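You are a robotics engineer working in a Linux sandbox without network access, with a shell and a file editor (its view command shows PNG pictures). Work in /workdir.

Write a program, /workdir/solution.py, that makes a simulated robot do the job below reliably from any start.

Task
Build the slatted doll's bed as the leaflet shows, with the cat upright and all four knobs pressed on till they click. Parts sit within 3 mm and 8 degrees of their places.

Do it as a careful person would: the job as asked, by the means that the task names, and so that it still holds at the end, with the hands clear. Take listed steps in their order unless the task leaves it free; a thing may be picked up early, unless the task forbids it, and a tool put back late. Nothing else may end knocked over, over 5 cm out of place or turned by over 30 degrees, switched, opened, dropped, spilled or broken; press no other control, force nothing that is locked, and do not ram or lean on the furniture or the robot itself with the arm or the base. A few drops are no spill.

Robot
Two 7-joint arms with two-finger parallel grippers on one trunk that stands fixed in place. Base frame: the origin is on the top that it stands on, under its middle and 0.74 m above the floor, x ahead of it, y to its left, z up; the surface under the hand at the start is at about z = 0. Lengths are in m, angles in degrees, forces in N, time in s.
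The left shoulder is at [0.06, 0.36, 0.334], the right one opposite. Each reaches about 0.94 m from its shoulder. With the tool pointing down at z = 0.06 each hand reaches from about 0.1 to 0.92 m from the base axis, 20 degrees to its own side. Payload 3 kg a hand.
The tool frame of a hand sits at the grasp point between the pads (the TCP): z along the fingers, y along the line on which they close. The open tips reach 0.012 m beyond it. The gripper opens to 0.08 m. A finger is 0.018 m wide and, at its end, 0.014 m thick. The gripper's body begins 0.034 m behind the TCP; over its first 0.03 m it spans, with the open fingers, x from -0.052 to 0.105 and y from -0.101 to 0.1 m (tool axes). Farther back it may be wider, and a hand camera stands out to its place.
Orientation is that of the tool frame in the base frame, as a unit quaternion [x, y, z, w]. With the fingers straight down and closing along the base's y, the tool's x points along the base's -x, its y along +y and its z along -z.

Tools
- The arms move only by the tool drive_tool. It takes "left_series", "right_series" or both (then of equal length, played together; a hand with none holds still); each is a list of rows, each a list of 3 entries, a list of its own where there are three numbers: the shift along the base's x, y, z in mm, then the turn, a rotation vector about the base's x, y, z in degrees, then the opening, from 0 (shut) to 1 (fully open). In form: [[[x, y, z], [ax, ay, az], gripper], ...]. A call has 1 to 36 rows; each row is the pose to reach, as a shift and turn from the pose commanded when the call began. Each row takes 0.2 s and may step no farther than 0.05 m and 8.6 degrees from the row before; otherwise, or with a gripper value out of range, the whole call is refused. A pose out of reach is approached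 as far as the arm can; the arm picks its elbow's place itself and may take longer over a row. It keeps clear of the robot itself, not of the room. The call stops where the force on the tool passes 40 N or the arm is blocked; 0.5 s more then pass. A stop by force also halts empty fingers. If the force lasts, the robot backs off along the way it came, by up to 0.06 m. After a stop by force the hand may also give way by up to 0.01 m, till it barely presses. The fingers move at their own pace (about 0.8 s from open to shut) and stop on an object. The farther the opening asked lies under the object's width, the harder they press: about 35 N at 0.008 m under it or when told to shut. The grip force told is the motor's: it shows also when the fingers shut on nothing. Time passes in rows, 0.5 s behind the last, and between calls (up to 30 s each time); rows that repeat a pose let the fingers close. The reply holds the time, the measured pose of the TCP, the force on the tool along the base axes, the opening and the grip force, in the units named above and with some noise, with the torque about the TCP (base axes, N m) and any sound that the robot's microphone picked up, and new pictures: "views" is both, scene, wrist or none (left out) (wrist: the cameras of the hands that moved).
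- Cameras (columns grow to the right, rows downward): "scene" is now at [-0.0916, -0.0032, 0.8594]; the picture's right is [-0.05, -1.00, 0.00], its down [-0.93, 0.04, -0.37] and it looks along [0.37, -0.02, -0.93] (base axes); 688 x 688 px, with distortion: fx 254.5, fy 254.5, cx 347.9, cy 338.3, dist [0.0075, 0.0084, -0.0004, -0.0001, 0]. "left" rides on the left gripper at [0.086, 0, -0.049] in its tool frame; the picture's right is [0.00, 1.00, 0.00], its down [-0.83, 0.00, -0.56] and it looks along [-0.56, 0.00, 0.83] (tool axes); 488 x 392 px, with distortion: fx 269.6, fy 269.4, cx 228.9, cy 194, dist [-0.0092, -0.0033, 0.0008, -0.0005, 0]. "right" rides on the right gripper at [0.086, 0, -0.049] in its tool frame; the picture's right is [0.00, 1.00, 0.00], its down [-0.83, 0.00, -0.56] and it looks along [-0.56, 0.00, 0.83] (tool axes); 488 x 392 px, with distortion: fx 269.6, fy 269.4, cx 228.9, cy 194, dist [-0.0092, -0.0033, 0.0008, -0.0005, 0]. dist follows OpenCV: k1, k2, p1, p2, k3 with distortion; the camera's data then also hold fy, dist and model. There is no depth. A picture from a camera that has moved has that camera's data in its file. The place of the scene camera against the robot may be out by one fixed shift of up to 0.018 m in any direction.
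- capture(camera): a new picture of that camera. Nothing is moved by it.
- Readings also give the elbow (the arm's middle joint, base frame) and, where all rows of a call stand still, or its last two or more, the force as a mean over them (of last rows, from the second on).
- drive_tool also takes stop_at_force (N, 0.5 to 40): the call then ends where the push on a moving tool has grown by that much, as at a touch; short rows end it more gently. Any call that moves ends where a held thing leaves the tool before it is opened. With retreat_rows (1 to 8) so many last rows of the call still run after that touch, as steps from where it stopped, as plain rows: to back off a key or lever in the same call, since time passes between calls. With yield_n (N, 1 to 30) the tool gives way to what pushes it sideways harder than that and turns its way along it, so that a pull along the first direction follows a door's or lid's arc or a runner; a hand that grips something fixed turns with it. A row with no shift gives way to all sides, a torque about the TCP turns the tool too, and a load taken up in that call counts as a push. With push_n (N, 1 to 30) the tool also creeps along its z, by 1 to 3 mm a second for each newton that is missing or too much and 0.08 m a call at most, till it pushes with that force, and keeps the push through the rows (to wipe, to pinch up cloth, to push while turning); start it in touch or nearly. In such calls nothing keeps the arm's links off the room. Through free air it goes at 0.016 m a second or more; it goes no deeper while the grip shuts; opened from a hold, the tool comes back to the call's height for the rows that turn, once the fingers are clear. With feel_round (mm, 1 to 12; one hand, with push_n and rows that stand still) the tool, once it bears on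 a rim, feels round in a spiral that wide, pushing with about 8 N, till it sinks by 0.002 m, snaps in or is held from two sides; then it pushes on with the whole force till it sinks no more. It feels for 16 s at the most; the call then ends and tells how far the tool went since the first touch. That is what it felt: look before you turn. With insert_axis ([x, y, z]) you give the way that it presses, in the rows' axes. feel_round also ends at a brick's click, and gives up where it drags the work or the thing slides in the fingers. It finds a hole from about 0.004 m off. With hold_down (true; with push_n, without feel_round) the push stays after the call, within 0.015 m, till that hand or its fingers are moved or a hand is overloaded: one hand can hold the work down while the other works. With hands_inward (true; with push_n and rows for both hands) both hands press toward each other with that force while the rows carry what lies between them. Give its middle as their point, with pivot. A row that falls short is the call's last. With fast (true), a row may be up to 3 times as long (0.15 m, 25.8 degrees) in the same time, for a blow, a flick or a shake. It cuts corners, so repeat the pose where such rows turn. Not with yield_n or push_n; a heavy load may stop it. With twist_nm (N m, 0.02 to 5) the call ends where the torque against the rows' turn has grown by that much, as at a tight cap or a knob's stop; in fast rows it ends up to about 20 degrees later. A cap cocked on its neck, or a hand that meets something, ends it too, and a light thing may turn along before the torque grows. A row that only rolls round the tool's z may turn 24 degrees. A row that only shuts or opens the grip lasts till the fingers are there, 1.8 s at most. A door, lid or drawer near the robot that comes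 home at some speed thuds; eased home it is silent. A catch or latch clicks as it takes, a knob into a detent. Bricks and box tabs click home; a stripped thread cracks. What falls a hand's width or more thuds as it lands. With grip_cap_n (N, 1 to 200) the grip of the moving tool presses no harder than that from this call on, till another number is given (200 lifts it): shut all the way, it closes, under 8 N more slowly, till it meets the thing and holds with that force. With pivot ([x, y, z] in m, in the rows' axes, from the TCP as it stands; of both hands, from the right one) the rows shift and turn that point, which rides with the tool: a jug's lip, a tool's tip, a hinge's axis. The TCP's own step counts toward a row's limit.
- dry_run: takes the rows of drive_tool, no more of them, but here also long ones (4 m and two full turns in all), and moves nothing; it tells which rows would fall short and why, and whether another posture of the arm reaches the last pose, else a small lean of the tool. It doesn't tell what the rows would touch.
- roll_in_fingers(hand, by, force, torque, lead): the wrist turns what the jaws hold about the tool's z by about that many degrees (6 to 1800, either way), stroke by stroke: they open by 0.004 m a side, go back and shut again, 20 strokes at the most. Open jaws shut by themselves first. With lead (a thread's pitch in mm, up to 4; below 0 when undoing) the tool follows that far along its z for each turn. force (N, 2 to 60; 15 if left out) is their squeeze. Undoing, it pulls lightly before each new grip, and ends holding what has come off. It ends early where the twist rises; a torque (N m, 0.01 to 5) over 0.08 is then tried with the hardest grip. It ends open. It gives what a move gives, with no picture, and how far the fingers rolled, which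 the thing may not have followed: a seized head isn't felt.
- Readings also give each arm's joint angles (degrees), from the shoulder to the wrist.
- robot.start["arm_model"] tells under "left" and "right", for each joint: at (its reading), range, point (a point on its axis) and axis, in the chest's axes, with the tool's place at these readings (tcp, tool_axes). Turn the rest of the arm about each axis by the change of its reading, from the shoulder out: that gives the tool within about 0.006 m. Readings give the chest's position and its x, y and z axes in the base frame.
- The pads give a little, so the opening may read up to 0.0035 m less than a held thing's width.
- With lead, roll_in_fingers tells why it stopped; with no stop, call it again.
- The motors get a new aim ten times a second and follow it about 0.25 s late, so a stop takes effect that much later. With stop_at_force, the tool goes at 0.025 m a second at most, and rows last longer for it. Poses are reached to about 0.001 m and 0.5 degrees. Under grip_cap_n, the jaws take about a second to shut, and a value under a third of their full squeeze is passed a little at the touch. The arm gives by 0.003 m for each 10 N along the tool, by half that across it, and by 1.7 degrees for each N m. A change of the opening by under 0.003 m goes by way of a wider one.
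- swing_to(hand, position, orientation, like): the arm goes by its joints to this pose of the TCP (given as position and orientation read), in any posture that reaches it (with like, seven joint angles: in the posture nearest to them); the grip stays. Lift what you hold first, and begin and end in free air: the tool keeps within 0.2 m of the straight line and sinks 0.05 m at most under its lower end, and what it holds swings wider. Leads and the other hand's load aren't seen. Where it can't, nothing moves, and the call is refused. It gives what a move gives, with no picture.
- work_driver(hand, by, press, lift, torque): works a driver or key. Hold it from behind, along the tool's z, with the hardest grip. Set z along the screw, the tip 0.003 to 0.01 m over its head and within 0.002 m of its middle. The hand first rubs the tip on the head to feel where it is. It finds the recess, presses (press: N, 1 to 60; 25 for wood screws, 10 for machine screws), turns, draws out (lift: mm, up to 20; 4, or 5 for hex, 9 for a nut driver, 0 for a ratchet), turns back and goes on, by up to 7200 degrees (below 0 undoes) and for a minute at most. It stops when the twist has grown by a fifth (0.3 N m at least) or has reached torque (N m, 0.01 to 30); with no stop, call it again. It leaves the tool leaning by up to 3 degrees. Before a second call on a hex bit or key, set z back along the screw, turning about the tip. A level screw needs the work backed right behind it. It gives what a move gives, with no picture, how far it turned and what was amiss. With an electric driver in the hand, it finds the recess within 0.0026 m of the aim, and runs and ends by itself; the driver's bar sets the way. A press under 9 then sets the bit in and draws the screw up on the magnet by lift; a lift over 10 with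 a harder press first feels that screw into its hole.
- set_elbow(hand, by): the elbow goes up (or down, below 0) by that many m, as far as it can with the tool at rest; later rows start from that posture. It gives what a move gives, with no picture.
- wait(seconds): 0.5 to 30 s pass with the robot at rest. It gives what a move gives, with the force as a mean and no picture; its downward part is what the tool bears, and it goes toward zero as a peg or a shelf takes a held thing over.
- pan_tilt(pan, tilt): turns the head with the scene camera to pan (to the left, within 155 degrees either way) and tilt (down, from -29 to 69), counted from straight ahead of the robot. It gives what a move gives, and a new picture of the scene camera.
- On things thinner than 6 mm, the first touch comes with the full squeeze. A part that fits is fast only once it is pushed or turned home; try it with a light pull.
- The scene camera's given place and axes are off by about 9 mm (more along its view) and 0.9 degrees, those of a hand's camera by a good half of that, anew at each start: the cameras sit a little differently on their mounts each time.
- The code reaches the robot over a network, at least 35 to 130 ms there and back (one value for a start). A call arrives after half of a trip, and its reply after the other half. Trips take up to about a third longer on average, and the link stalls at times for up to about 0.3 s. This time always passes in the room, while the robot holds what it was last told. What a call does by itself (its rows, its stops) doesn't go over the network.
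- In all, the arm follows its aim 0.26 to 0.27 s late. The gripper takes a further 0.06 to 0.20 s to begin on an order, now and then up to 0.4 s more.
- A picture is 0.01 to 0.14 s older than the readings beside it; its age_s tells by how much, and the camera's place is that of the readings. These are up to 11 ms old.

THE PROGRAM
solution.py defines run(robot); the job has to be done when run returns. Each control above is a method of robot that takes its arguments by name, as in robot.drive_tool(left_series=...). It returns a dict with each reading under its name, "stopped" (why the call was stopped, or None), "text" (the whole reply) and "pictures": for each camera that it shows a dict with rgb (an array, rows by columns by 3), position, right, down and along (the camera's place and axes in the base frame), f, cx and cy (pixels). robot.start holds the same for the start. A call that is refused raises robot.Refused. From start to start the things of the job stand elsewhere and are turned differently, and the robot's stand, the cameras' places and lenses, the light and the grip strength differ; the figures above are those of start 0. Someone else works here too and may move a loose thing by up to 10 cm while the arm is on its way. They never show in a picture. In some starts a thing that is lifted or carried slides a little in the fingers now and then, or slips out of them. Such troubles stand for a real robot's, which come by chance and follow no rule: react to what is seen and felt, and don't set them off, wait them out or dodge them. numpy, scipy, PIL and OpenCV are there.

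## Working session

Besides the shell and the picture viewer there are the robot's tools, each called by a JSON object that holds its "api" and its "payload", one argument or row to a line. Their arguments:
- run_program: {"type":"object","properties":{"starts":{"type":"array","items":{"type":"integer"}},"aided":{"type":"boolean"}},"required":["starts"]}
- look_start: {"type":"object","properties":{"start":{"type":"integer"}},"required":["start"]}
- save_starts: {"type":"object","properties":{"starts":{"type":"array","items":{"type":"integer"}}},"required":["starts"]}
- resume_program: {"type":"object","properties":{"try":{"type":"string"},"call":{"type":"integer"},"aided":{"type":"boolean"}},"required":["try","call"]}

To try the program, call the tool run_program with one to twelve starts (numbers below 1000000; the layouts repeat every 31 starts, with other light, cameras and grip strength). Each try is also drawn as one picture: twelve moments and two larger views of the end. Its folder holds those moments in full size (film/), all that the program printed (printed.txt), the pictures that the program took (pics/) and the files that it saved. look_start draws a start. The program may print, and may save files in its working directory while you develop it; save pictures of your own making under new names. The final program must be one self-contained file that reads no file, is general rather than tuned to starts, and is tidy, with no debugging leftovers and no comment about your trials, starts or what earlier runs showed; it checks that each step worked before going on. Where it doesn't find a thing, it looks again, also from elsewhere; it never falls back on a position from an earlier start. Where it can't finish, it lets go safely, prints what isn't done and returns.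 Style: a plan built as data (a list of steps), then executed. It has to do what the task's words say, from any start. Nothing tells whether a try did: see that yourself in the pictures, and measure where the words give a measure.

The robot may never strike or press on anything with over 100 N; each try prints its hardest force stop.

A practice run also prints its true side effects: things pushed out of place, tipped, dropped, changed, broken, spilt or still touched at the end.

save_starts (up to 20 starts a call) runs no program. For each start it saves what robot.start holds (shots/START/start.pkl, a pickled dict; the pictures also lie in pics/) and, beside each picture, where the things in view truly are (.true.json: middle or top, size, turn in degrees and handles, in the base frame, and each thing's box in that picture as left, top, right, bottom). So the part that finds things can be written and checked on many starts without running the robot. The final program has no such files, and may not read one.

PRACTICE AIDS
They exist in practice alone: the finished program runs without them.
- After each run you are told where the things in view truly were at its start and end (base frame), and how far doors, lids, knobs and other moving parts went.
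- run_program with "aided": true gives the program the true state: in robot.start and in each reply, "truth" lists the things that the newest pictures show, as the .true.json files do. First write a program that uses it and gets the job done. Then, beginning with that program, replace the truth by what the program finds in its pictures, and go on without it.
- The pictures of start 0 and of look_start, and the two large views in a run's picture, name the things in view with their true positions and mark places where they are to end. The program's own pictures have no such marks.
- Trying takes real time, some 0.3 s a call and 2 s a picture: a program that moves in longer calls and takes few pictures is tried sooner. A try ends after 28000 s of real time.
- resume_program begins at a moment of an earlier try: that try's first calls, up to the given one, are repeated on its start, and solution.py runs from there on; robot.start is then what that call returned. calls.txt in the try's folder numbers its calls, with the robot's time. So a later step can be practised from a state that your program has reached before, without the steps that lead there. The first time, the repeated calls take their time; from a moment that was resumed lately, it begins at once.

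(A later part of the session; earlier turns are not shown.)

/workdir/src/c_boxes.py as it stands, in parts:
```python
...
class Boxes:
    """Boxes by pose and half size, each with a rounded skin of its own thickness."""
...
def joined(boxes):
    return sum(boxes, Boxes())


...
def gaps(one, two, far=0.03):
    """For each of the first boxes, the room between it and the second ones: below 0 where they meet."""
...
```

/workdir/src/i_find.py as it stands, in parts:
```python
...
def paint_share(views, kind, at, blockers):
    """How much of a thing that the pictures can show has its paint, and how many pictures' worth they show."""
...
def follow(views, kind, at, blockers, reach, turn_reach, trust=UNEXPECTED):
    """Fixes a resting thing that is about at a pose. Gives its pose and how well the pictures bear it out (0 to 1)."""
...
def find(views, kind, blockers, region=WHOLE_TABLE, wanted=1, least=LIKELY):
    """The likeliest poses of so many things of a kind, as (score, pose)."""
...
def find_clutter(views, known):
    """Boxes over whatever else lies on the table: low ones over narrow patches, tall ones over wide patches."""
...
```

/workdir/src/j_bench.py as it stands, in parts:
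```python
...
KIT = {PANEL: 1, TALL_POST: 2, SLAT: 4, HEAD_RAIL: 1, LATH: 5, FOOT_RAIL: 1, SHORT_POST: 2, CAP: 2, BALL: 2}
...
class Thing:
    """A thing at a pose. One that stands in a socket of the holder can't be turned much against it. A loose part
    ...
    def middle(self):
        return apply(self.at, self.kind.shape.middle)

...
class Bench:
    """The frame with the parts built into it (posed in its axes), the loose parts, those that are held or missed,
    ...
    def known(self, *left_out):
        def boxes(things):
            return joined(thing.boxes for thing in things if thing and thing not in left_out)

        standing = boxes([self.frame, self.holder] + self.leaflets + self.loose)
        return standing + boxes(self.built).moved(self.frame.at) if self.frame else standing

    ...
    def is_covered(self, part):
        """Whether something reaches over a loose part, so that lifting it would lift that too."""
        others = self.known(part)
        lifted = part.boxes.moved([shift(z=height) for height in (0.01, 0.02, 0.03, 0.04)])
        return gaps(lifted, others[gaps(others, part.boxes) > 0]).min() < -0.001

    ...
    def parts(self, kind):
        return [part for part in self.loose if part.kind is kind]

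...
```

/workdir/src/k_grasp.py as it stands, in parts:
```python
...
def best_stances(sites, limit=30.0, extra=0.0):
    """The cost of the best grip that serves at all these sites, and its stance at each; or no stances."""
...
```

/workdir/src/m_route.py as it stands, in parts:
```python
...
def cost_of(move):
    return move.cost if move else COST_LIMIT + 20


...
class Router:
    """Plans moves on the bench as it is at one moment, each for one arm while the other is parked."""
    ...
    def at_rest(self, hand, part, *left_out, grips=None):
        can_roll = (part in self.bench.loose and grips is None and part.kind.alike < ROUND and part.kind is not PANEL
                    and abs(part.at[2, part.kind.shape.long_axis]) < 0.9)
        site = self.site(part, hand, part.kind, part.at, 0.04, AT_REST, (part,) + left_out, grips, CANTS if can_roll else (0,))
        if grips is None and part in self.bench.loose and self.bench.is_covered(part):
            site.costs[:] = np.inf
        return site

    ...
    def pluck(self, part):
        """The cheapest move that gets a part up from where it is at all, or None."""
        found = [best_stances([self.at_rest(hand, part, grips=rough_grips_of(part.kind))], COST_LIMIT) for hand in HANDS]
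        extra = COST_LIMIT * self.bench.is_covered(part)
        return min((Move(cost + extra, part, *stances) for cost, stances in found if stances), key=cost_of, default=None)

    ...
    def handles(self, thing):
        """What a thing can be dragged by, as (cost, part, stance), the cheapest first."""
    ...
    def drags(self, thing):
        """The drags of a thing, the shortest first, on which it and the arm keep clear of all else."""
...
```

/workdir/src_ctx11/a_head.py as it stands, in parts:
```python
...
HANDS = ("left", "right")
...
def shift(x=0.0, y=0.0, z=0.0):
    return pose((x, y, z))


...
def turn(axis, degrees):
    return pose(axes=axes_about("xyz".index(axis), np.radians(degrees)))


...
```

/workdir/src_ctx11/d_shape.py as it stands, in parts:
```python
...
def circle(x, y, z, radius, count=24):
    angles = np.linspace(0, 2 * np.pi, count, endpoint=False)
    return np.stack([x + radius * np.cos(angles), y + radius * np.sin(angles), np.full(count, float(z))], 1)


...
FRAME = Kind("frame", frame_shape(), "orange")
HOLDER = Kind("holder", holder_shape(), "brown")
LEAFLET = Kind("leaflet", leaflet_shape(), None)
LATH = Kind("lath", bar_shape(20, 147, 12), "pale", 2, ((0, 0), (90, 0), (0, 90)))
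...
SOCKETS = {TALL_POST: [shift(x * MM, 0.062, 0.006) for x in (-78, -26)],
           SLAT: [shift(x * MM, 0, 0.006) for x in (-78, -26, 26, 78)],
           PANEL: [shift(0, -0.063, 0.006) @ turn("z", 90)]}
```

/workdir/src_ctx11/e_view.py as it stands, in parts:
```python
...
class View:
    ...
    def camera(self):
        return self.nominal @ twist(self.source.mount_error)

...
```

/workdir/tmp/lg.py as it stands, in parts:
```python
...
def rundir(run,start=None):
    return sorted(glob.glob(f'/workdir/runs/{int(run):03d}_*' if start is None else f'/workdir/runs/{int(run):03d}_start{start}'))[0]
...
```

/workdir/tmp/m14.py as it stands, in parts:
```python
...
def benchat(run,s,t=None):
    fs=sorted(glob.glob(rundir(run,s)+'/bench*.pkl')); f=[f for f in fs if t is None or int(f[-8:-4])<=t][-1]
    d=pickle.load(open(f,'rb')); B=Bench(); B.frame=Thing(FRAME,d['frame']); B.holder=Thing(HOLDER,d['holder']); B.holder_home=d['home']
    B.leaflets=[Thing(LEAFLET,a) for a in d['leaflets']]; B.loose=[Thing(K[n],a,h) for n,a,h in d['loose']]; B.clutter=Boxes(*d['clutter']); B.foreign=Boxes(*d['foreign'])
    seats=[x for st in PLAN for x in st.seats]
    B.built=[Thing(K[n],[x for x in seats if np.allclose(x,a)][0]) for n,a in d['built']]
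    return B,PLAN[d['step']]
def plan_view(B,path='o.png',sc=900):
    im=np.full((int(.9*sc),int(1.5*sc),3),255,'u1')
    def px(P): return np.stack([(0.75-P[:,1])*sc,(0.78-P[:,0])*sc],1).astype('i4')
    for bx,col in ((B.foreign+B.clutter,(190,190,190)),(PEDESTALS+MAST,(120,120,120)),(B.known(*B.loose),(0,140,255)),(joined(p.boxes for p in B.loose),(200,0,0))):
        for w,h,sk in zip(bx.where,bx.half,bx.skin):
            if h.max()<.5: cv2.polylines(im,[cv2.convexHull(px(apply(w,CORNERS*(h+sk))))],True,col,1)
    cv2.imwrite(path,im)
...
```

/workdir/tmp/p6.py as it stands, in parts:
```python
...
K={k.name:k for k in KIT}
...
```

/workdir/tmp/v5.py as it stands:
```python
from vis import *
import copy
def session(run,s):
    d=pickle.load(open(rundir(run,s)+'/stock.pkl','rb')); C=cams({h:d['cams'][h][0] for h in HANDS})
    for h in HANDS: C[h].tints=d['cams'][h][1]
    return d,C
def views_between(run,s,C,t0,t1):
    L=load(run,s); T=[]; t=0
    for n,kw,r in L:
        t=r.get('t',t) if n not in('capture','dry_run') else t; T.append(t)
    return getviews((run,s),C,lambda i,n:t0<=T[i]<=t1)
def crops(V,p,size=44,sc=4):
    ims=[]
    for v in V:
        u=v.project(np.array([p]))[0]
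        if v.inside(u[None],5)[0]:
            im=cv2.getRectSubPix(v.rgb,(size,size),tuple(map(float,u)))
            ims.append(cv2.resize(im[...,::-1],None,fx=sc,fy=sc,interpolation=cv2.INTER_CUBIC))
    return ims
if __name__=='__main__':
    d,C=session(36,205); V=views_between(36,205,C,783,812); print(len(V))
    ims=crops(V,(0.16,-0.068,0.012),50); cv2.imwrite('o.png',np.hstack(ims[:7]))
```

View /workdir/tmp/o.png

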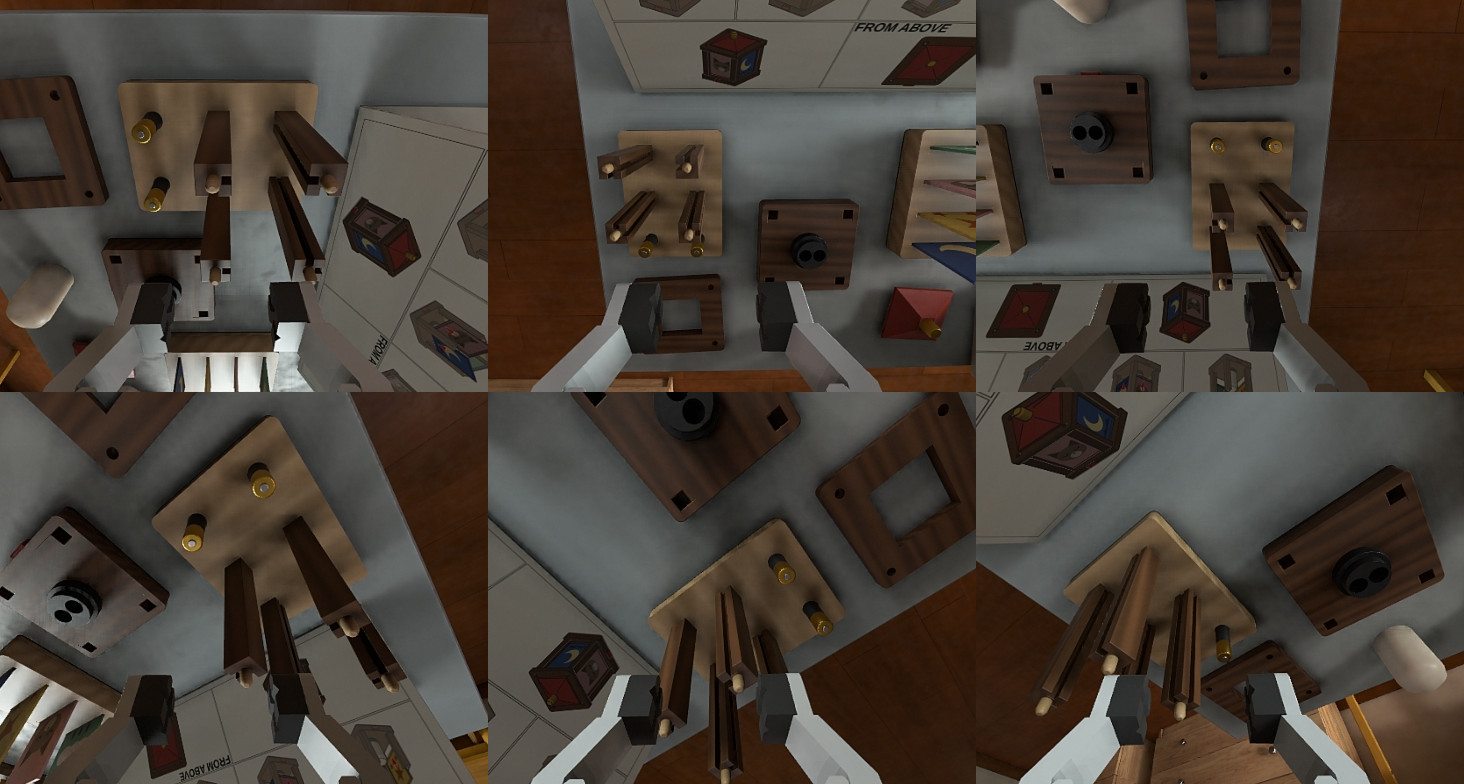

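```bash
cd /workdir/tmp && cat vis.py | head -30; cat > q3.py <<'E'
from p6 import *
import builtins
d,C=session(38,16436); V=views_between(38,16436,C,0,86); print(len(V))
B=Bench(); B.frame=Thing(FRAME,d['frame']); B.holder=Thing(HOLDER,d['holder']); B.leaflets=[Thing(LEAFLET,a) for a in d['leaflets']]; B.foreign=Boxes()
print([(n,a[:2,3]) for n,a in d['loose'] if n=='lath'], [a[:2,3] for a in d['leaflets']])
for VV in (V,views_between(38,16436,C,205,256)):
  print(len(VV))
  for s,a in find(VV,LATH,B.known(),wanted=7,least=0): print(round(s,2),a[:3,3],round(a[2,2],1))
  at=shift(.049,-.213)@turn('z',83)
  for v in VV:
    p=paint_share([v],LATH,at,B.known())
    if p[1]>.05: print('   ',v.name,v.camera[:3,3],np.round(p,2),round(follow([v],LATH,at,B.known(),.004,4)[1],2))
  print(follow(VV,LATH,at,B.known(),.004,4)[1],paint_share(VV,LATH,at,B.known()))
ims=crops(V,(0.049,-0.213,0.006),170,1.5); cv2.imwrite('o.png',np.hstack(ims[:6]))
E
OMP_NUM_THREADS=1 python q3.py
```

```text
import sys; sys.path.insert(0,'/workdir/tmp')
from lg import *
import glob
exec(''.join(open(f).read() for f in sorted(glob.glob('/workdir/src/[a-y]_*.py'))))
ERR0={'left':np.array([.58,-1.27,-3.13,6.15,6.29,2.37])*1e-3,'right':np.array([3.28,2.08,-2.14,8.83,3.01,0])*1e-3,'scene':np.zeros(6)}
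def cams(err=None):
    c={h:Camera() for h in HANDS}
    for h in HANDS:
        if err is not None: c[h].mount_error=err[h]
    return c
def rtool(r,h): return pose(r[h+'_position'],Rotation.from_quat(r[h+'_orientation']).as_matrix())
def getviews(run,C,only=None):
    V=[];last=None
    for i,(n,kw,r) in enumerate(load(run)):
        if 'left_position' in r: last=r
        if n!='capture' or (only is not None and not only(i,len(V))): continue
        for h,p in r.get('pictures',{}).items():
            if h=='scene': continue
            o=OTHER[h]; q=last[o+'_joint angles']
            body=MAST+PEDESTALS+arm_boxes(o,q)+hand_boxes(last[o+'_grip_width']).moved(rtool(last,o))+finger_boxes(last[h+'_grip_width']).moved(rtool(last,h))
            v=View(p,C[h],rtool(last,h),body); v.name=h; v.rgb=p['rgb']; v.call=i; v.r=last; V.append(v)
    return V
def draw(v,items,sc=4,crop=True,pad=14,gain=1.0,size=None,rot=True,boxes=None):
    im=cv2.resize(np.clip(v.rgb[...,::-1]*gain,0,255).astype('u1'),None,fx=sc,fy=sc,interpolation=cv2.INTER_CUBIC); allp=[]
    for it in items:
        shape,at=it[:2]; bl=it[2] if len(it)>2 else Boxes()
        P,uv,n=visible_edges(v,shape,at,bl); allp.append(uv)
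        for u in uv: cv2.circle(im,tuple(int(round(c*4)) for c in (u+0.5)*sc-0.5),4,(0,0,255),-1,cv2.LINE_AA,2)
    for w,h in (zip(boxes.where,boxes.half+boxes.skin[:,None]) if boxes is not None else ()):
        if (apply(inverse(v.camera),apply(w,CORNERS*h))[:,2]<0.02).any(): continue
19
[('lath', array([ 0.317, -0.374])), ('lath', array([ 0.255, -0.469])), ('lath', array([ 0.236, -0.547])), ('lath', array([ 0.311, -0.417])), ('lath', array([0.235, 0.841]))] [array([ 0.619, -0.081]), array([0.453, 0.719])]
19
0.82 [ 0.317 -0.374  0.   ] 1.0
0.81 [ 0.255 -0.469  0.   ] 1.0
0.78 [ 0.236 -0.547  0.   ] 1.0
0.78 [ 0.311 -0.417  0.   ] 1.0
0.53 [0.234 0.83  0.01 ] 0.0
0.46 [ 0.05  -0.208  0.   ] 1.0
0.32 [0.151 0.89  0.01 ] 0.0
    left [0.45  0.247 0.424] [0.09 1.  ] 0.05
    right [ 0.26  -0.496  0.425] [0.   0.13] 0.0
    right [ 0.26  -0.195  0.424] [0.  0.1] 0.0
    right [ 0.447 -0.055  0.425] [0.03 1.  ] 0.0
    right [ 0.448 -0.355  0.425] [0.07 1.  ] -0.02
    right [ 0.448 -0.625  0.425] [0.   0.27] -0.01
    right [ 0.312 -0.25   0.285] [0.   0.35] -0.01
    right [ 0.415 -0.134  0.283] [0.05 1.  ] 0.01
    right [ 0.37  -0.022  0.285] [0.   0.08] 0.0
    left [ 0.368 -0.132  0.298] [0.04 0.52] 0.02
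    left [ 0.318 -0.007  0.283] [0.07 0.6 ] 0.04
0.02426697265335276 (0.05165897507431708, 6.05)
11
0.83 [ 0.311 -0.417  0.   ] 1.0
0.79 [ 0.317 -0.374  0.   ] 1.0
0.79 [ 0.236 -0.547  0.   ] 1.0
0.48 [0.235 0.841 0.   ] 1.0
0.4 [0.299 0.551 0.01 ] 0.0
0.31 [ 0.294 -0.678  0.   ] 1.0
0.27 [0.216 0.503 0.01 ] 0.0
    left [0.45  0.247 0.424] [0.1 1. ] 0.05
    right [ 0.26  -0.496  0.424] [0.  0.1] 0.0
    right [ 0.26  -0.196  0.425] [0.  0.1] 0.0
    right [ 0.448 -0.624  0.425] [0.   0.27] -0.01
0.04289896670109623 (0.07081629083960027, 1.5)
```

View /workdir/tmp/o.png

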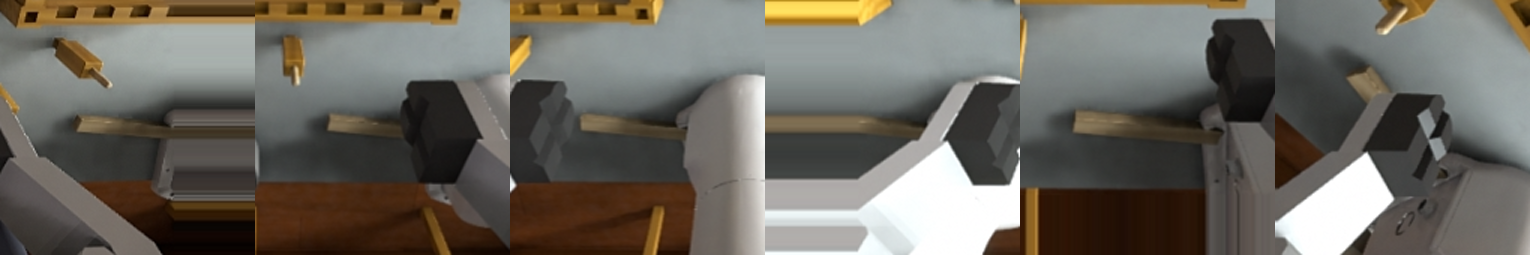

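```bash
cd /workdir; for s in 16404 16473 16506 16606 16638; do echo "== $s"; grep -v "^ CHECK" runs/038_start$s/log.txt | grep -A100 LETGO | grep -v "^$" | sed -e 's/seen [^]]*]//g' -e 's/| frame [^]]*] [0-9.]*//g' | cut -c1-170 | awk '{k=substr($0,1,22); c[k]++; if(c[k]<=2) print}' | grep -v "^  File\|^    \|Traceback" | tail -22; done; ls runs/*/log.pkl | wc -l; df -h /workdir | tail -1
```

```text
== 16404
tall post [-117.   72.] r 517 c0.1   w-0.6  Fz -0.1  > [ 0.1 -0.2  0.1] 
tall post [-117.  -72.] r 555 c1.0   w-0.8  Fz -1.0  > [-0.3  0.1 13.4] feel 19 [-1.4  0.2 -1. ] 
slat [-117.   40.] r 607 c0.0   w-0.4  Fz -0.6  > [-1.   0.6 14.2] feel 19 [ 1.1 -1.4 -1. ] 
slat [-117.  -14.] r 662 c0.0   w-0.5  Fz -0.1  > [-0.4  0.1  0. ] 
slat [-117.   14.] r 696 c0.1   w-0.5  Fz -0.7  > [ 0. -0.  0.] 
slat [-117.  -40.] r 728 c0.1   w-0.4  Fz -0.5  > [0.3 0.2 0.3] 
head rail [-117.    0.] l 764 c1.2   w-0.8  Fz 0.0  > [-0.1 -0.1  0.2] 
short post [117. -72.] l 804 c0.8   w-0.3  Fz -1.1  > [ 0.2 -0.4  0. ] 
short post [117.  72.] r 838 c7.8   w-0.5  Fz -0.1  > [ 0.3  0.4 13.5] feel 5 [ 0.2  0.5 -0.1] 
panel [117.   0.] r 891 c5.0   w-0.8  Fz -0.9 LETGO
 ! Dropped('right') 908.1 [0.343 0.266 0.128]
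  leaning? panel 0.17 0.12 [-24.5   2.1]
  fallen panel [0.46 0.71] (array([0.295, 0.249, 0.015]), array([-0.95,  0.04, -0.3 ]))
  ears 0.99
 ! Misplaced('no hand can bring a panel to its seat') 926.6 [0.387 0.319 0.199]
 ! Misplaced('no hand can bring a panel to its seat') 960.7 [0.347 0.305 0.21 ]
DRAG panel [-2. 12.  0.] panel l 1251 c45.2 
 ! Misplaced('a panel is not where it was') 1278.5 [0.33  0.265 0.084]
  leaning? panel 0.15 0.11 [-23.8  -1.4]
  fallen panel [0.49 0.31 0.72] (array([0.295, 0.249, 0.014]), array([-0.96,  0.04, -0.29]))
  ears 0.99
<run_path>.Misplaced: no hand can bring a panel to its seat
== 16473
slat [-117.   40.] l 795 c1.2   w-0.8  Fz 0.3 LETGO
 ! Dropped('left') 814.4 [0.171 0.813 0.154]
  leaning? slat 0.59 0.61 [-0.2  0.3]
  leaning? slat 0.26 0.15 [-0.1  0.2]
  seated? slat | 0.10 [-0. -8.  1.] 1.6
  seated? slat | 0.06 [ 0.   0.8 -5. ] 5.5
  seated? slat | 0.06 [-0.   0.2 -5. ] 5.3
  seated? slat | 0.14 [0.  7.3 8. ] 8.3  fallen slat [0.32 0.83] (array([0.17 , 0.813, 0.07 ]), array([-0.,  0., -1.]))
slat [-117.  -40.] l 838 c3.9   w-0.6  Fz 0.7  > [ 0.3  0.4 14.1] feel 20 [-1.2  1.2 -0.8] 
slat [-117.   40.] l 892 c2.0   w-0.7  Fz -0.7  > [-0.2  0.6  0.1] 
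slat [-117.   14.] l 921 c1.5   w-0.8  Fz -0.7  > [ 0.3  0.5 -0.2] 
slat pluck l 958 c0.1   w-0.7  Fz 0.4
 ! Trouble('there is no place to put a slat down') 975.2 [0.17  0.814 0.153]
 ! Trouble('there is no place to put a slat down') 975.2 [0.17  0.814 0.153]
<run_path>.Trouble: there is no place to put a slat down
== 16506
short post [117. -72.] l 564 c0.1   w-0.7  Fz -0.3 LETGO
 ! Dropped('left') 590.3 [0.472 0.147 0.152]
  fallen short post [0.76] (array([0.489, 0.095, 0.011]), array([-1.,  0.,  0.]))
short post [117.  72.] r 616 c3.3   w-0.2  Fz -0.3  > [0.1 0.4 0.3] 
 ! Misplaced('no hand can bring a short post to its seat') 662.2 [ 0.395 -0.214  0.187]
 ! Misplaced('no hand can bring a short post to its seat') 710.0 [0.501 0.1   0.167]
<run_path>.Misplaced: no hand can bring a short post to its seat
== 16606
  leaning? slat 0.55 0.70 [0.5 0.7]
  leaning? tall post 0.08 0.09 [-19.1   7.7]
  leaning? tall post 0.08 0.08 [-25.3  11.5]
  fallen tall post [0.11 0.78] (array([0.285, 0.694, 0.029]), array([-1.,  0.,  0.]))
tall post [-117.  -72.] OVER r 501 c20.9   w-0.7  Fz -0.8 pass [ 0.5  0.7 -0.6] w-0.5 [-0.9 -0.9 -0.2]   > [-0.1  0.6 -0.3] 
slat [-117.   40.] l 586 c1.1   w-0.6  Fz -0.5  > [-0.3  0.3 16.8] feel 5 [-0.4 -0.7  1.8] 
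slat [-117.   14.] l 631 c1.4   w-0.5  Fz 0.5 LETGO
 ! Dropped('left') 650.9 [0.272 0.682 0.154]
  leaning? slat 0.60 0.68 [ 0.6 -0.1]
  leaning? slat 0.04 0.04 [ 8.6 -7. ]
  leaning? slat 0.04 0.06 [-19.5 -10.6]
  seated? slat | 0.10 [-0.  -7.9 -5. ] 5.0
  seated? slat | 0.06 [ 0.   0.2 -0. ] 0.0
  seated? slat | 0.16 [-0.   8.2  3. ] 3.2  fallen slat [0.17 0.73] (array([0.273, 0.742, 0.022]), array([-1., -0., -0.]))
slat [-117.  -14.] l 677 c17.5   w-0.6  Fz -1.6  > [ 0.5  0.6 17.4] feel 11 [-0.9 -3.1  1.4] 
slat [-117.   14.] l 734 c2.0   w-0.7  Fz -0.1  > [ 0.3  0.2 14.4] feel 20 [-0.4  1.8 -0.8] 
slat [-117.  -40.] l 784 c7.0   w-0.4  Fz 0.4  > [-0.1 -0.5 -0.1] 
head rail [-117.    0.] l 823 c1.7   w-0.8  Fz -0.9  > [-0.1  0.3  2.7] feel 17 [-1.5  1.3  2.9] 
short post [117.  72.] l 878 c6.8   w-0.2  Fz -0.3  > [-0.2 -0.1  0. ] 
 ! Misplaced('no hand can bring a short post to its seat') 909.5 [0.412 0.259 0.187]
 ! Misplaced('no hand can bring a short post to its seat') 956.9 [0.335 0.36  0.186]
<run_path>.Misplaced: no hand can bring a short post to its seat
== 16638
panel [117.   0.] r 783 c4.3   w-0.4  Fz 0.3 LETGO
 ! Dropped('right') 811.6 [0.16  0.21  0.183]
  leaning? panel 0.27 0.62 [-8.5  7.4]
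panel [117.   0.] r 860 c10.1   w-0.2  Fz -0.7  > [-0.2  0.9 23.8] feel 17 [-4.1  0.5 20.5] feel 17 [-9.1  1.8 18.9]   > [ 0.7 -0.3 21.1] feel 16 [ 1.6 -0.1 11.6] feel 17
foot rail [117.   0.] l 969 c4.4   w-0.8  Fz -0.7  > [-0.3 -0.5  0.2] 
ball knob [-117.  -72.] r 1015 c0.0   w-2.0  Fz 0.5  > [-0.6  0.1 12.5] feel 10 [-0.5 -3.4  3. ] press 8 [199.9  45.1 177.5] press 14 [200.   44.9 177.3]    w-2.2  press 
ball knob [-117.   72.] l 1084 c0.0   w-2.2  Fz -0.6
 ! Dropped('left') 1107.1 [0.389 0.173 0.065]
  fallen ball knob [0.76] (array([0.466, 0.035, 0.012]), array([-0.99,  0.  ,  0.17]))
 ! Misplaced('no hand can bring a ball knob to its seat') 1128.3 [0.446 0.198 0.19 ]
 ! Misplaced('no hand can bring a ball knob to its seat') 1180.2 [0.478 0.045 0.174]
<run_path>.Misplaced: no hand can bring a ball knob to its seat
143
/dev/vda        252G   14G   69G  17% /
```

```bash
cd /workdir && grep -v "^ CHECK" runs/038_start16606/log.txt | grep -v "^$" | sed -e 's/seen [^]]*]//g' -e 's/| frame [^]]*] [0-9.]*//g' | cut -c1-200 | head -24; cat tmp/m14.py; cd tmp; cat > q4.py <<'E'
from p6 import *
from m14 import plan_view
E
grep -n "def plan_view" -A14 m14.py | head -5
```

```text
calibrated 0.98 8 94.6
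short post rest r 95 c3.8   w-0.6  Fz -0.8 LETGO
 ! Dropped('right') 138.9 [0.255 0.292 0.152]
  seated? short post | 0.10 [ 0.  -3.5  3.1] 3.6
  seated? short post | 0.07 [ 0.  -2.1  6. ] 6.8  fallen short post [0.71] (array([0.157, 0.286, 0.011]), array([-1.,  0.,  0.]))
lath [0. 0.] r 155 c4.7   w-0.8  out [-23. -19.   4.] -18 Fz -1.0 swing 0 0.38/0.38  swing 0 0.34/0.34 > [0.4 0.3 4.8] feel 6 [ 0.3 -3.4  0.1] 
lath [40.  0.] r 216 c1.5   w-0.9  Fz -0.5 swing 0 0.44/0.44  swing 0 0.45/0.45 > [ 0.2  0.4 -0.5] 
lath [-40.   0.] r 256 c1.5   w-0.7  Fz -0.7 swing 0 0.42/0.42  swing 0 0.36/0.36 > [-0.3 -0.   2.1] feel 5 [ 1.  -1.6  0.1] 
lath [80.  0.] r 296 c2.3   w-1.0  Fz 0.6 swing 0 0.44/0.44  swing 0 0.45/0.45 > [ 0.1 -0.  -0. ] 
lath [-80.   0.] l 331 c9.3   w-0.9  Fz 0.7
 ! Dropped('left') 354.7 [0.437 0.073 0.056]
  fallen lath [0.83] (array([0.437, 0.071, 0.006]), array([0., 0., 1.]))
lath [-80.   0.] l 376 c9.3   w-1.3  Fz -1.4 swing 0 0.30/0.30  swing 0 0.37/0.37 > [-0.  -0.1  5.4] feel 6 [ 0.7 -1.1  0.1] 
tall post [-117.   72.] l 426 c0.2   w-0.4  Fz -0.8  > [ 0.3 -0.1 13.8] feel 4 [0.2 0.5 0.1] 
tall post [-117.  -72.] l 460 c4.7   w-0.4  Fz 0.0
 ! Dropped('left') 477.4 [0.294 0.761 0.161]
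  leaning? slat 0.55 0.70 [0.5 0.7]
  leaning? tall post 0.08 0.09 [-19.1   7.7]
  leaning? tall post 0.08 0.08 [-25.3  11.5]
  fallen tall post [0.11 0.78] (array([0.285, 0.694, 0.029]), array([-1.,  0.,  0.]))
tall post [-117.  -72.] OVER r 501 c20.9   w-0.7  Fz -0.8 pass [ 0.5  0.7 -0.6] w-0.5 [-0.9 -0.9 -0.2]   > [-0.1  0.6 -0.3] 
slat [-117.   40.] l 586 c1.1   w-0.6  Fz -0.5  > [-0.3  0.3 16.8] feel 5 [-0.4 -0.7  1.8] 
slat [-117.   14.] l 631 c1.4   w-0.5  Fz 0.5 LETGO
 ! Dropped('left') 650.9 [0.272 0.682 0.154]
from m9 import *
def benchat(run,s,t=None):
    fs=sorted(glob.glob(rundir(run,s)+'/bench*.pkl')); f=[f for f in fs if t is None or int(f[-8:-4])<=t][-1]
    d=pickle.load(open(f,'rb')); B=Bench(); B.frame=Thing(FRAME,d['frame']); B.holder=Thing(HOLDER,d['holder']); B.holder_home=d['home']
    B.leaflets=[Thing(LEAFLET,a) for a in d['leaflets']]; B.loose=[Thing(K[n],a,h) for n,a,h in d['loose']]; B.clutter=Boxes(*d['clutter']); B.foreign=Boxes(*d['foreign'])
    seats=[x for st in PLAN for x in st.seats]
    B.built=[Thing(K[n],[x for x in seats if np.allclose(x,a)][0]) for n,a in d['built']]
    return B,PLAN[d['step']]
def plan_view(B,path='o.png',sc=900):
    im=np.full((int(.9*sc),int(1.5*sc),3),255,'u1')
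    def px(P): return np.stack([(0.75-P[:,1])*sc,(0.78-P[:,0])*sc],1).astype('i4')
    for bx,col in ((B.foreign+B.clutter,(190,190,190)),(PEDESTALS+MAST,(120,120,120)),(B.known(*B.loose),(0,140,255)),(joined(p.boxes for p in B.loose),(200,0,0))):
        for w,h,sk in zip(bx.where,bx.half,bx.skin):
            if h.max()<.5: cv2.polylines(im,[cv2.convexHull(px(apply(w,CORNERS*(h+sk))))],True,col,1)
    cv2.imwrite(path,im)
if __name__=='__main__':
  DRAGS[FRAME]=(0.03,0.06,0.1,0.15,0.2,0.25)
  for s in (15788,15888):
    B,step=benchat(37,s); R=Router(B,{h:[] for h in HANDS}); p=B.parts(step.kind)[0]
    print(s,apply(inverse(B.frame.at),p.middle),yaw_of(inverse(B.frame.at)@p.at),'gap',gaps(p.boxes,B.frame.boxes).min(),[(round(h[0]),h[2].hand) for h in R.handles(B.frame)])
    print([(d.offset[:2].round(2).tolist()) for d in R.drags(B.frame)]); plan_view(B,f'o{s}.png',600)
  cv2.imwrite('o.png',np.vstack([cv2.imread(f'o{s}.png') for s in (15788,15888)]))
9:def plan_view(B,path='o.png',sc=900):
10-    im=np.full((int(.9*sc),int(1.5*sc),3),255,'u1')
11-    def px(P): return np.stack([(0.75-P[:,1])*sc,(0.78-P[:,0])*sc],1).astype('i4')
12-    for bx,col in ((B.foreign+B.clutter,(190,190,190)),(PEDESTALS+MAST,(120,120,120)),(B.known(*B.loose),(0,140,255)),(joined(p.boxes for p in B.loose),(200,0,0))):
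13-        for w,h,sk in zip(bx.where,bx.half,bx.skin):
```

```bash
cd /workdir/tmp && cat > q4.py <<'E'
from m14 import *
ims=[]
for s in (16404,16506,16606,16638):
    B,step=benchat(38,s); p=B.parts(step.kind)[0]; plan_view(B,'o.png',1400); im=cv2.imread('o.png')
    c=((0.75-p.middle[1])*1400,(0.78-p.middle[0])*1400)
    im=cv2.getRectSubPix(im,(640,520),c); cv2.circle(im,(320,260),5,(0,0,255),-1); cv2.putText(im,str(s),(5,20),0,.7,(0,0,0),2); ims.append(im)
    R=Router(B,{h:[] for h in HANDS}); t=time.time()
    print(s,p.kind.name,p.middle*1e3,p.at[:3,2],'covered',B.is_covered(p),'take',[round(best_stances([R.at_rest(h,p)],80)[0],1) for h in HANDS],'pluck',cost_of(R.pluck(p)),
      'handles',[(round(h[0]),h[2].hand) for h in R.handles(p)],'drags',len(list(R.drags(p))),'frame',[(round(h[0]),h[2].hand) for h in R.handles(B.frame)],[(d.offset[:2]*1e3).round().tolist() for d in R.drags(B.frame)][-4:],round(time.time()-t))
cv2.imwrite('o.png',np.vstack([np.hstack(ims[:2]),np.hstack(ims[2:])]))
E
OMP_NUM_THREADS=1 python q4.py
```

```text
16404 panel [294.799 248.956  14.491] [-0.935 -0.206 -0.288] covered False take [inf, inf] pluck 60.0 handles [(3, 'right'), (7, 'left')] drags 38 frame [(1, 'left'), (2, 'left'), (2, 'right'), (2, 'left'), (6, 'right'), (15, 'right')] [[17.0, -98.0], [50.0, -87.0], [-115.0, 96.0], [26.0, -148.0]] 8
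16506 short post [488.553  95.274  11.   ] [-0.194 -0.981  0.   ] covered False take [inf, inf] pluck 60.0 handles [(0, 'right'), (0, 'left')] drags 4 frame [(1, 'left'), (2, 'right'), (2, 'right'), (2, 'left'), (2, 'left'), (3, 'right')] [[-17.0, -98.0], [17.0, -98.0], [-26.0, -148.0], [26.0, -148.0]] 8
16606 short post [157.226 286.834  11.   ] [-0.981 -0.193  0.   ] covered False take [inf, inf] pluck 60.0 handles [] drags 0 frame [(1, 'right'), (2, 'right'), (2, 'right'), (6, 'left'), (6, 'left'), (9, 'left')] [[-56.0, -21.0], [-46.0, -39.0], [17.0, 98.0], [-17.0, 98.0]] 6
16638 ball knob [466.476  35.218  12.27 ] [-0.119  0.979  0.167] covered False take [inf, inf] pluck 60.0 handles [] drags 0 frame [(2, 'left'), (3, 'right')] [[94.0, -34.0], [26.0, -148.0], [75.0, -130.0], [115.0, -96.0]] 7
```

View /workdir/tmp/o.png

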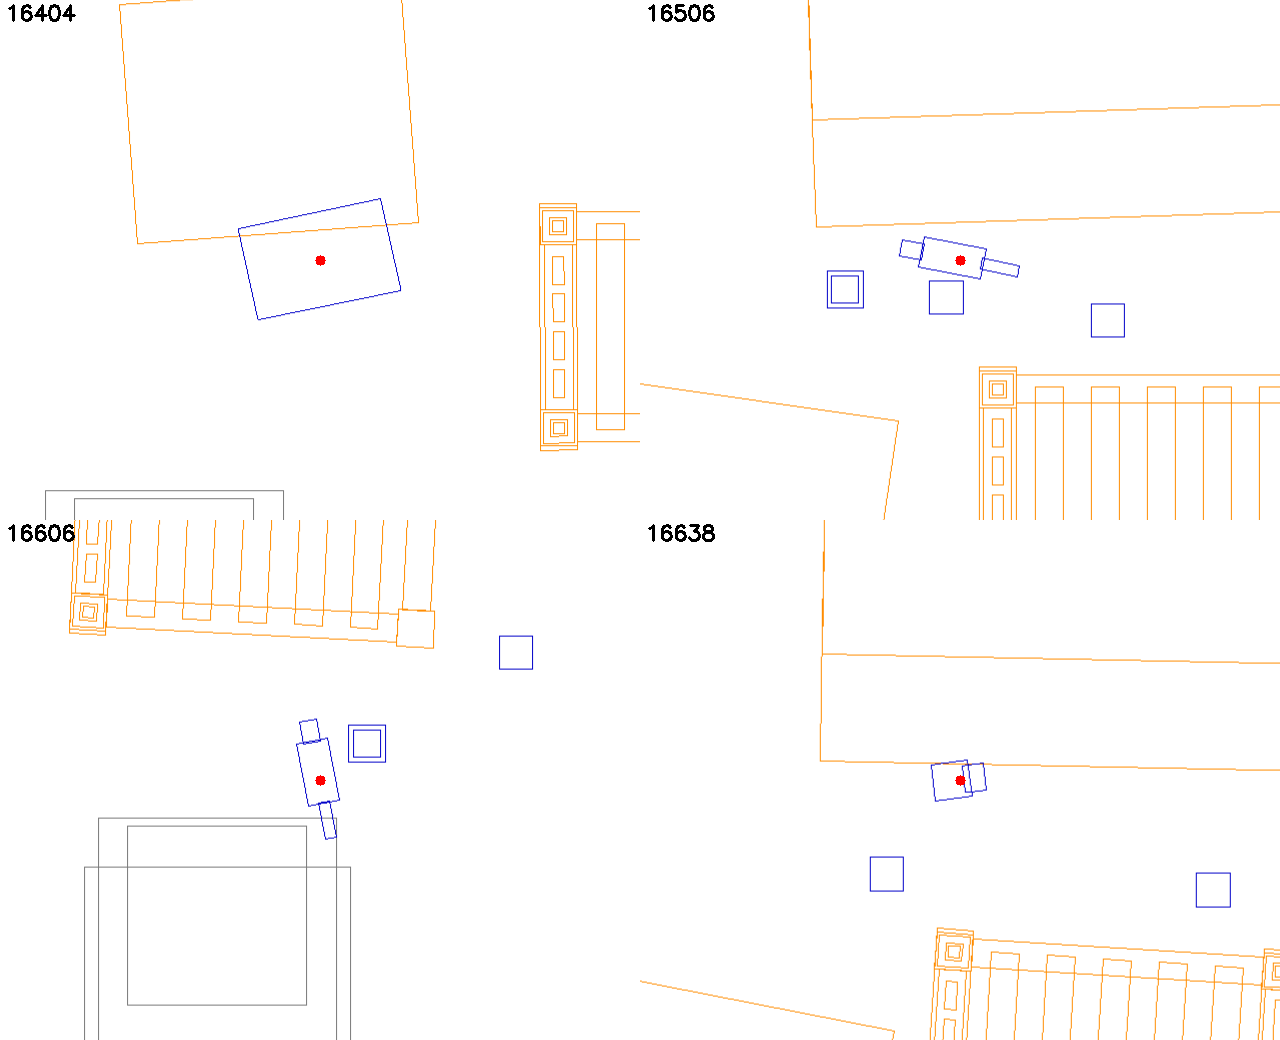

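```bash
cd /workdir/tmp && cat > q5.py <<'E'
from p6 import *
import re,os
for r in sys.argv[1:]:
    run,s=map(int,re.findall(r'(\d+)_start(\d+)',r)[0])
    try:
        t1=float(open(rundir(run,s)+'/log.txt').readline().split()[-1]); d,C=session(run,s)
    except Exception as e: continue
    V=views_between(run,s,C,0,t1+.01)
    B=Bench(); B.frame=Thing(FRAME,d['frame']); B.holder=Thing(HOLDER,d['holder']); B.leaflets=[Thing(LEAFLET,a) for a in d['leaflets']]; B.foreign=Boxes()
    B.loose=[Thing(K[n],a,True) for n,a in d['loose'] if K[n] in SOCKETS]
    line=f'{run}/{s} L{s%31}'
    for kind in KIT:
        if kind in SOCKETS: continue
        f=find(V,kind,B.known(),wanted=KIT[kind]+1,least=0); real=f[:KIT[kind]]
        B.loose+=[Thing(kind,a) for _,a in real]
        dist=lambda a:np.linalg.norm(a[:2,3]-B.frame.at[:2,3])
        line+=f' | {kind.name[:4]} {min(x for x,_ in real):.2f} d{max(dist(a) for _,a in real):.2f}'+(f' g{f[-1][0]:.2f}@{dist(f[-1][1]):.2f}' if len(f)>KIT[kind] and f[-1][0]>.3 else '')
    cl=find_clutter(V,B.known()); P=joined(p.boxes for p in B.loose); g=gaps(cl,P)
    line+=f' || n{len(cl)} '+' '.join(str((cl.half[k]*2e3).round().astype(int).tolist()) for k in np.nonzero(g<=0)[0])
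    print(line,flush=True)
E
OMP_NUM_THREADS=1 nohup python q5.py ../runs/038_start* ../runs/037_start* ../runs/034_start* ../runs/030_start* > q5.txt 2>&1 &
sleep 1; cat /workdir/tmp/m9.py | head -20
```

```text
from m6 import *
np.set_printoptions(precision=3,suppress=True,linewidth=200)
def show(m):
    if m is None: return None
    if isinstance(m,Drag): return ('drag',m.thing.kind.name,m.offset,m.cost)
    return (round(float(m.cost),1),'seat' if m.seat is not None else 'pluck' if m.target is None else ('rest',m.place.middle,m.place.at[2,:3].round(1)),m.source and (m.source.hand,lean(m.source)),m.target and lean(m.target))
if __name__=='__main__':
  B=benchrun(34,9330); R=Router(B,{h:[] for h in HANDS}).after(PLAN[:2]); B=R.bench; step=PLAN[2]
  B.loose=[p for p in B.loose if p.kind is not SLAT]
  built=B.built
  for k in (0,1):
   B.built=built+[Thing(SLAT,s) for i,s in enumerate(step.seats) if i!=k]
   for name,rest in (('edge',SLAT.rests[2]),('flat',SLAT.rests[1])):
    for xy in ((.33,-.16),):
     for yaw in (0,90):
        c=shift(*-apply(rest,SLAT.shape.middle)[:2])@rest
        p=Thing(SLAT,shift(*xy)@turn('z',yaw)@c); B.loose.append(p); R=Router(B,R.banned)
        t=time.time()
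        print(k,name,yaw,'room',gaps(p.boxes,B.obstacles(p)).min().round(3),'straight',show(R.straight(step,p,step.seats[k:k+1])),'relay',show(R.relay(step,p,R)),'next',show(R.next_move(step)),round(time.time()-t))
        B.loose.remove(p)
```

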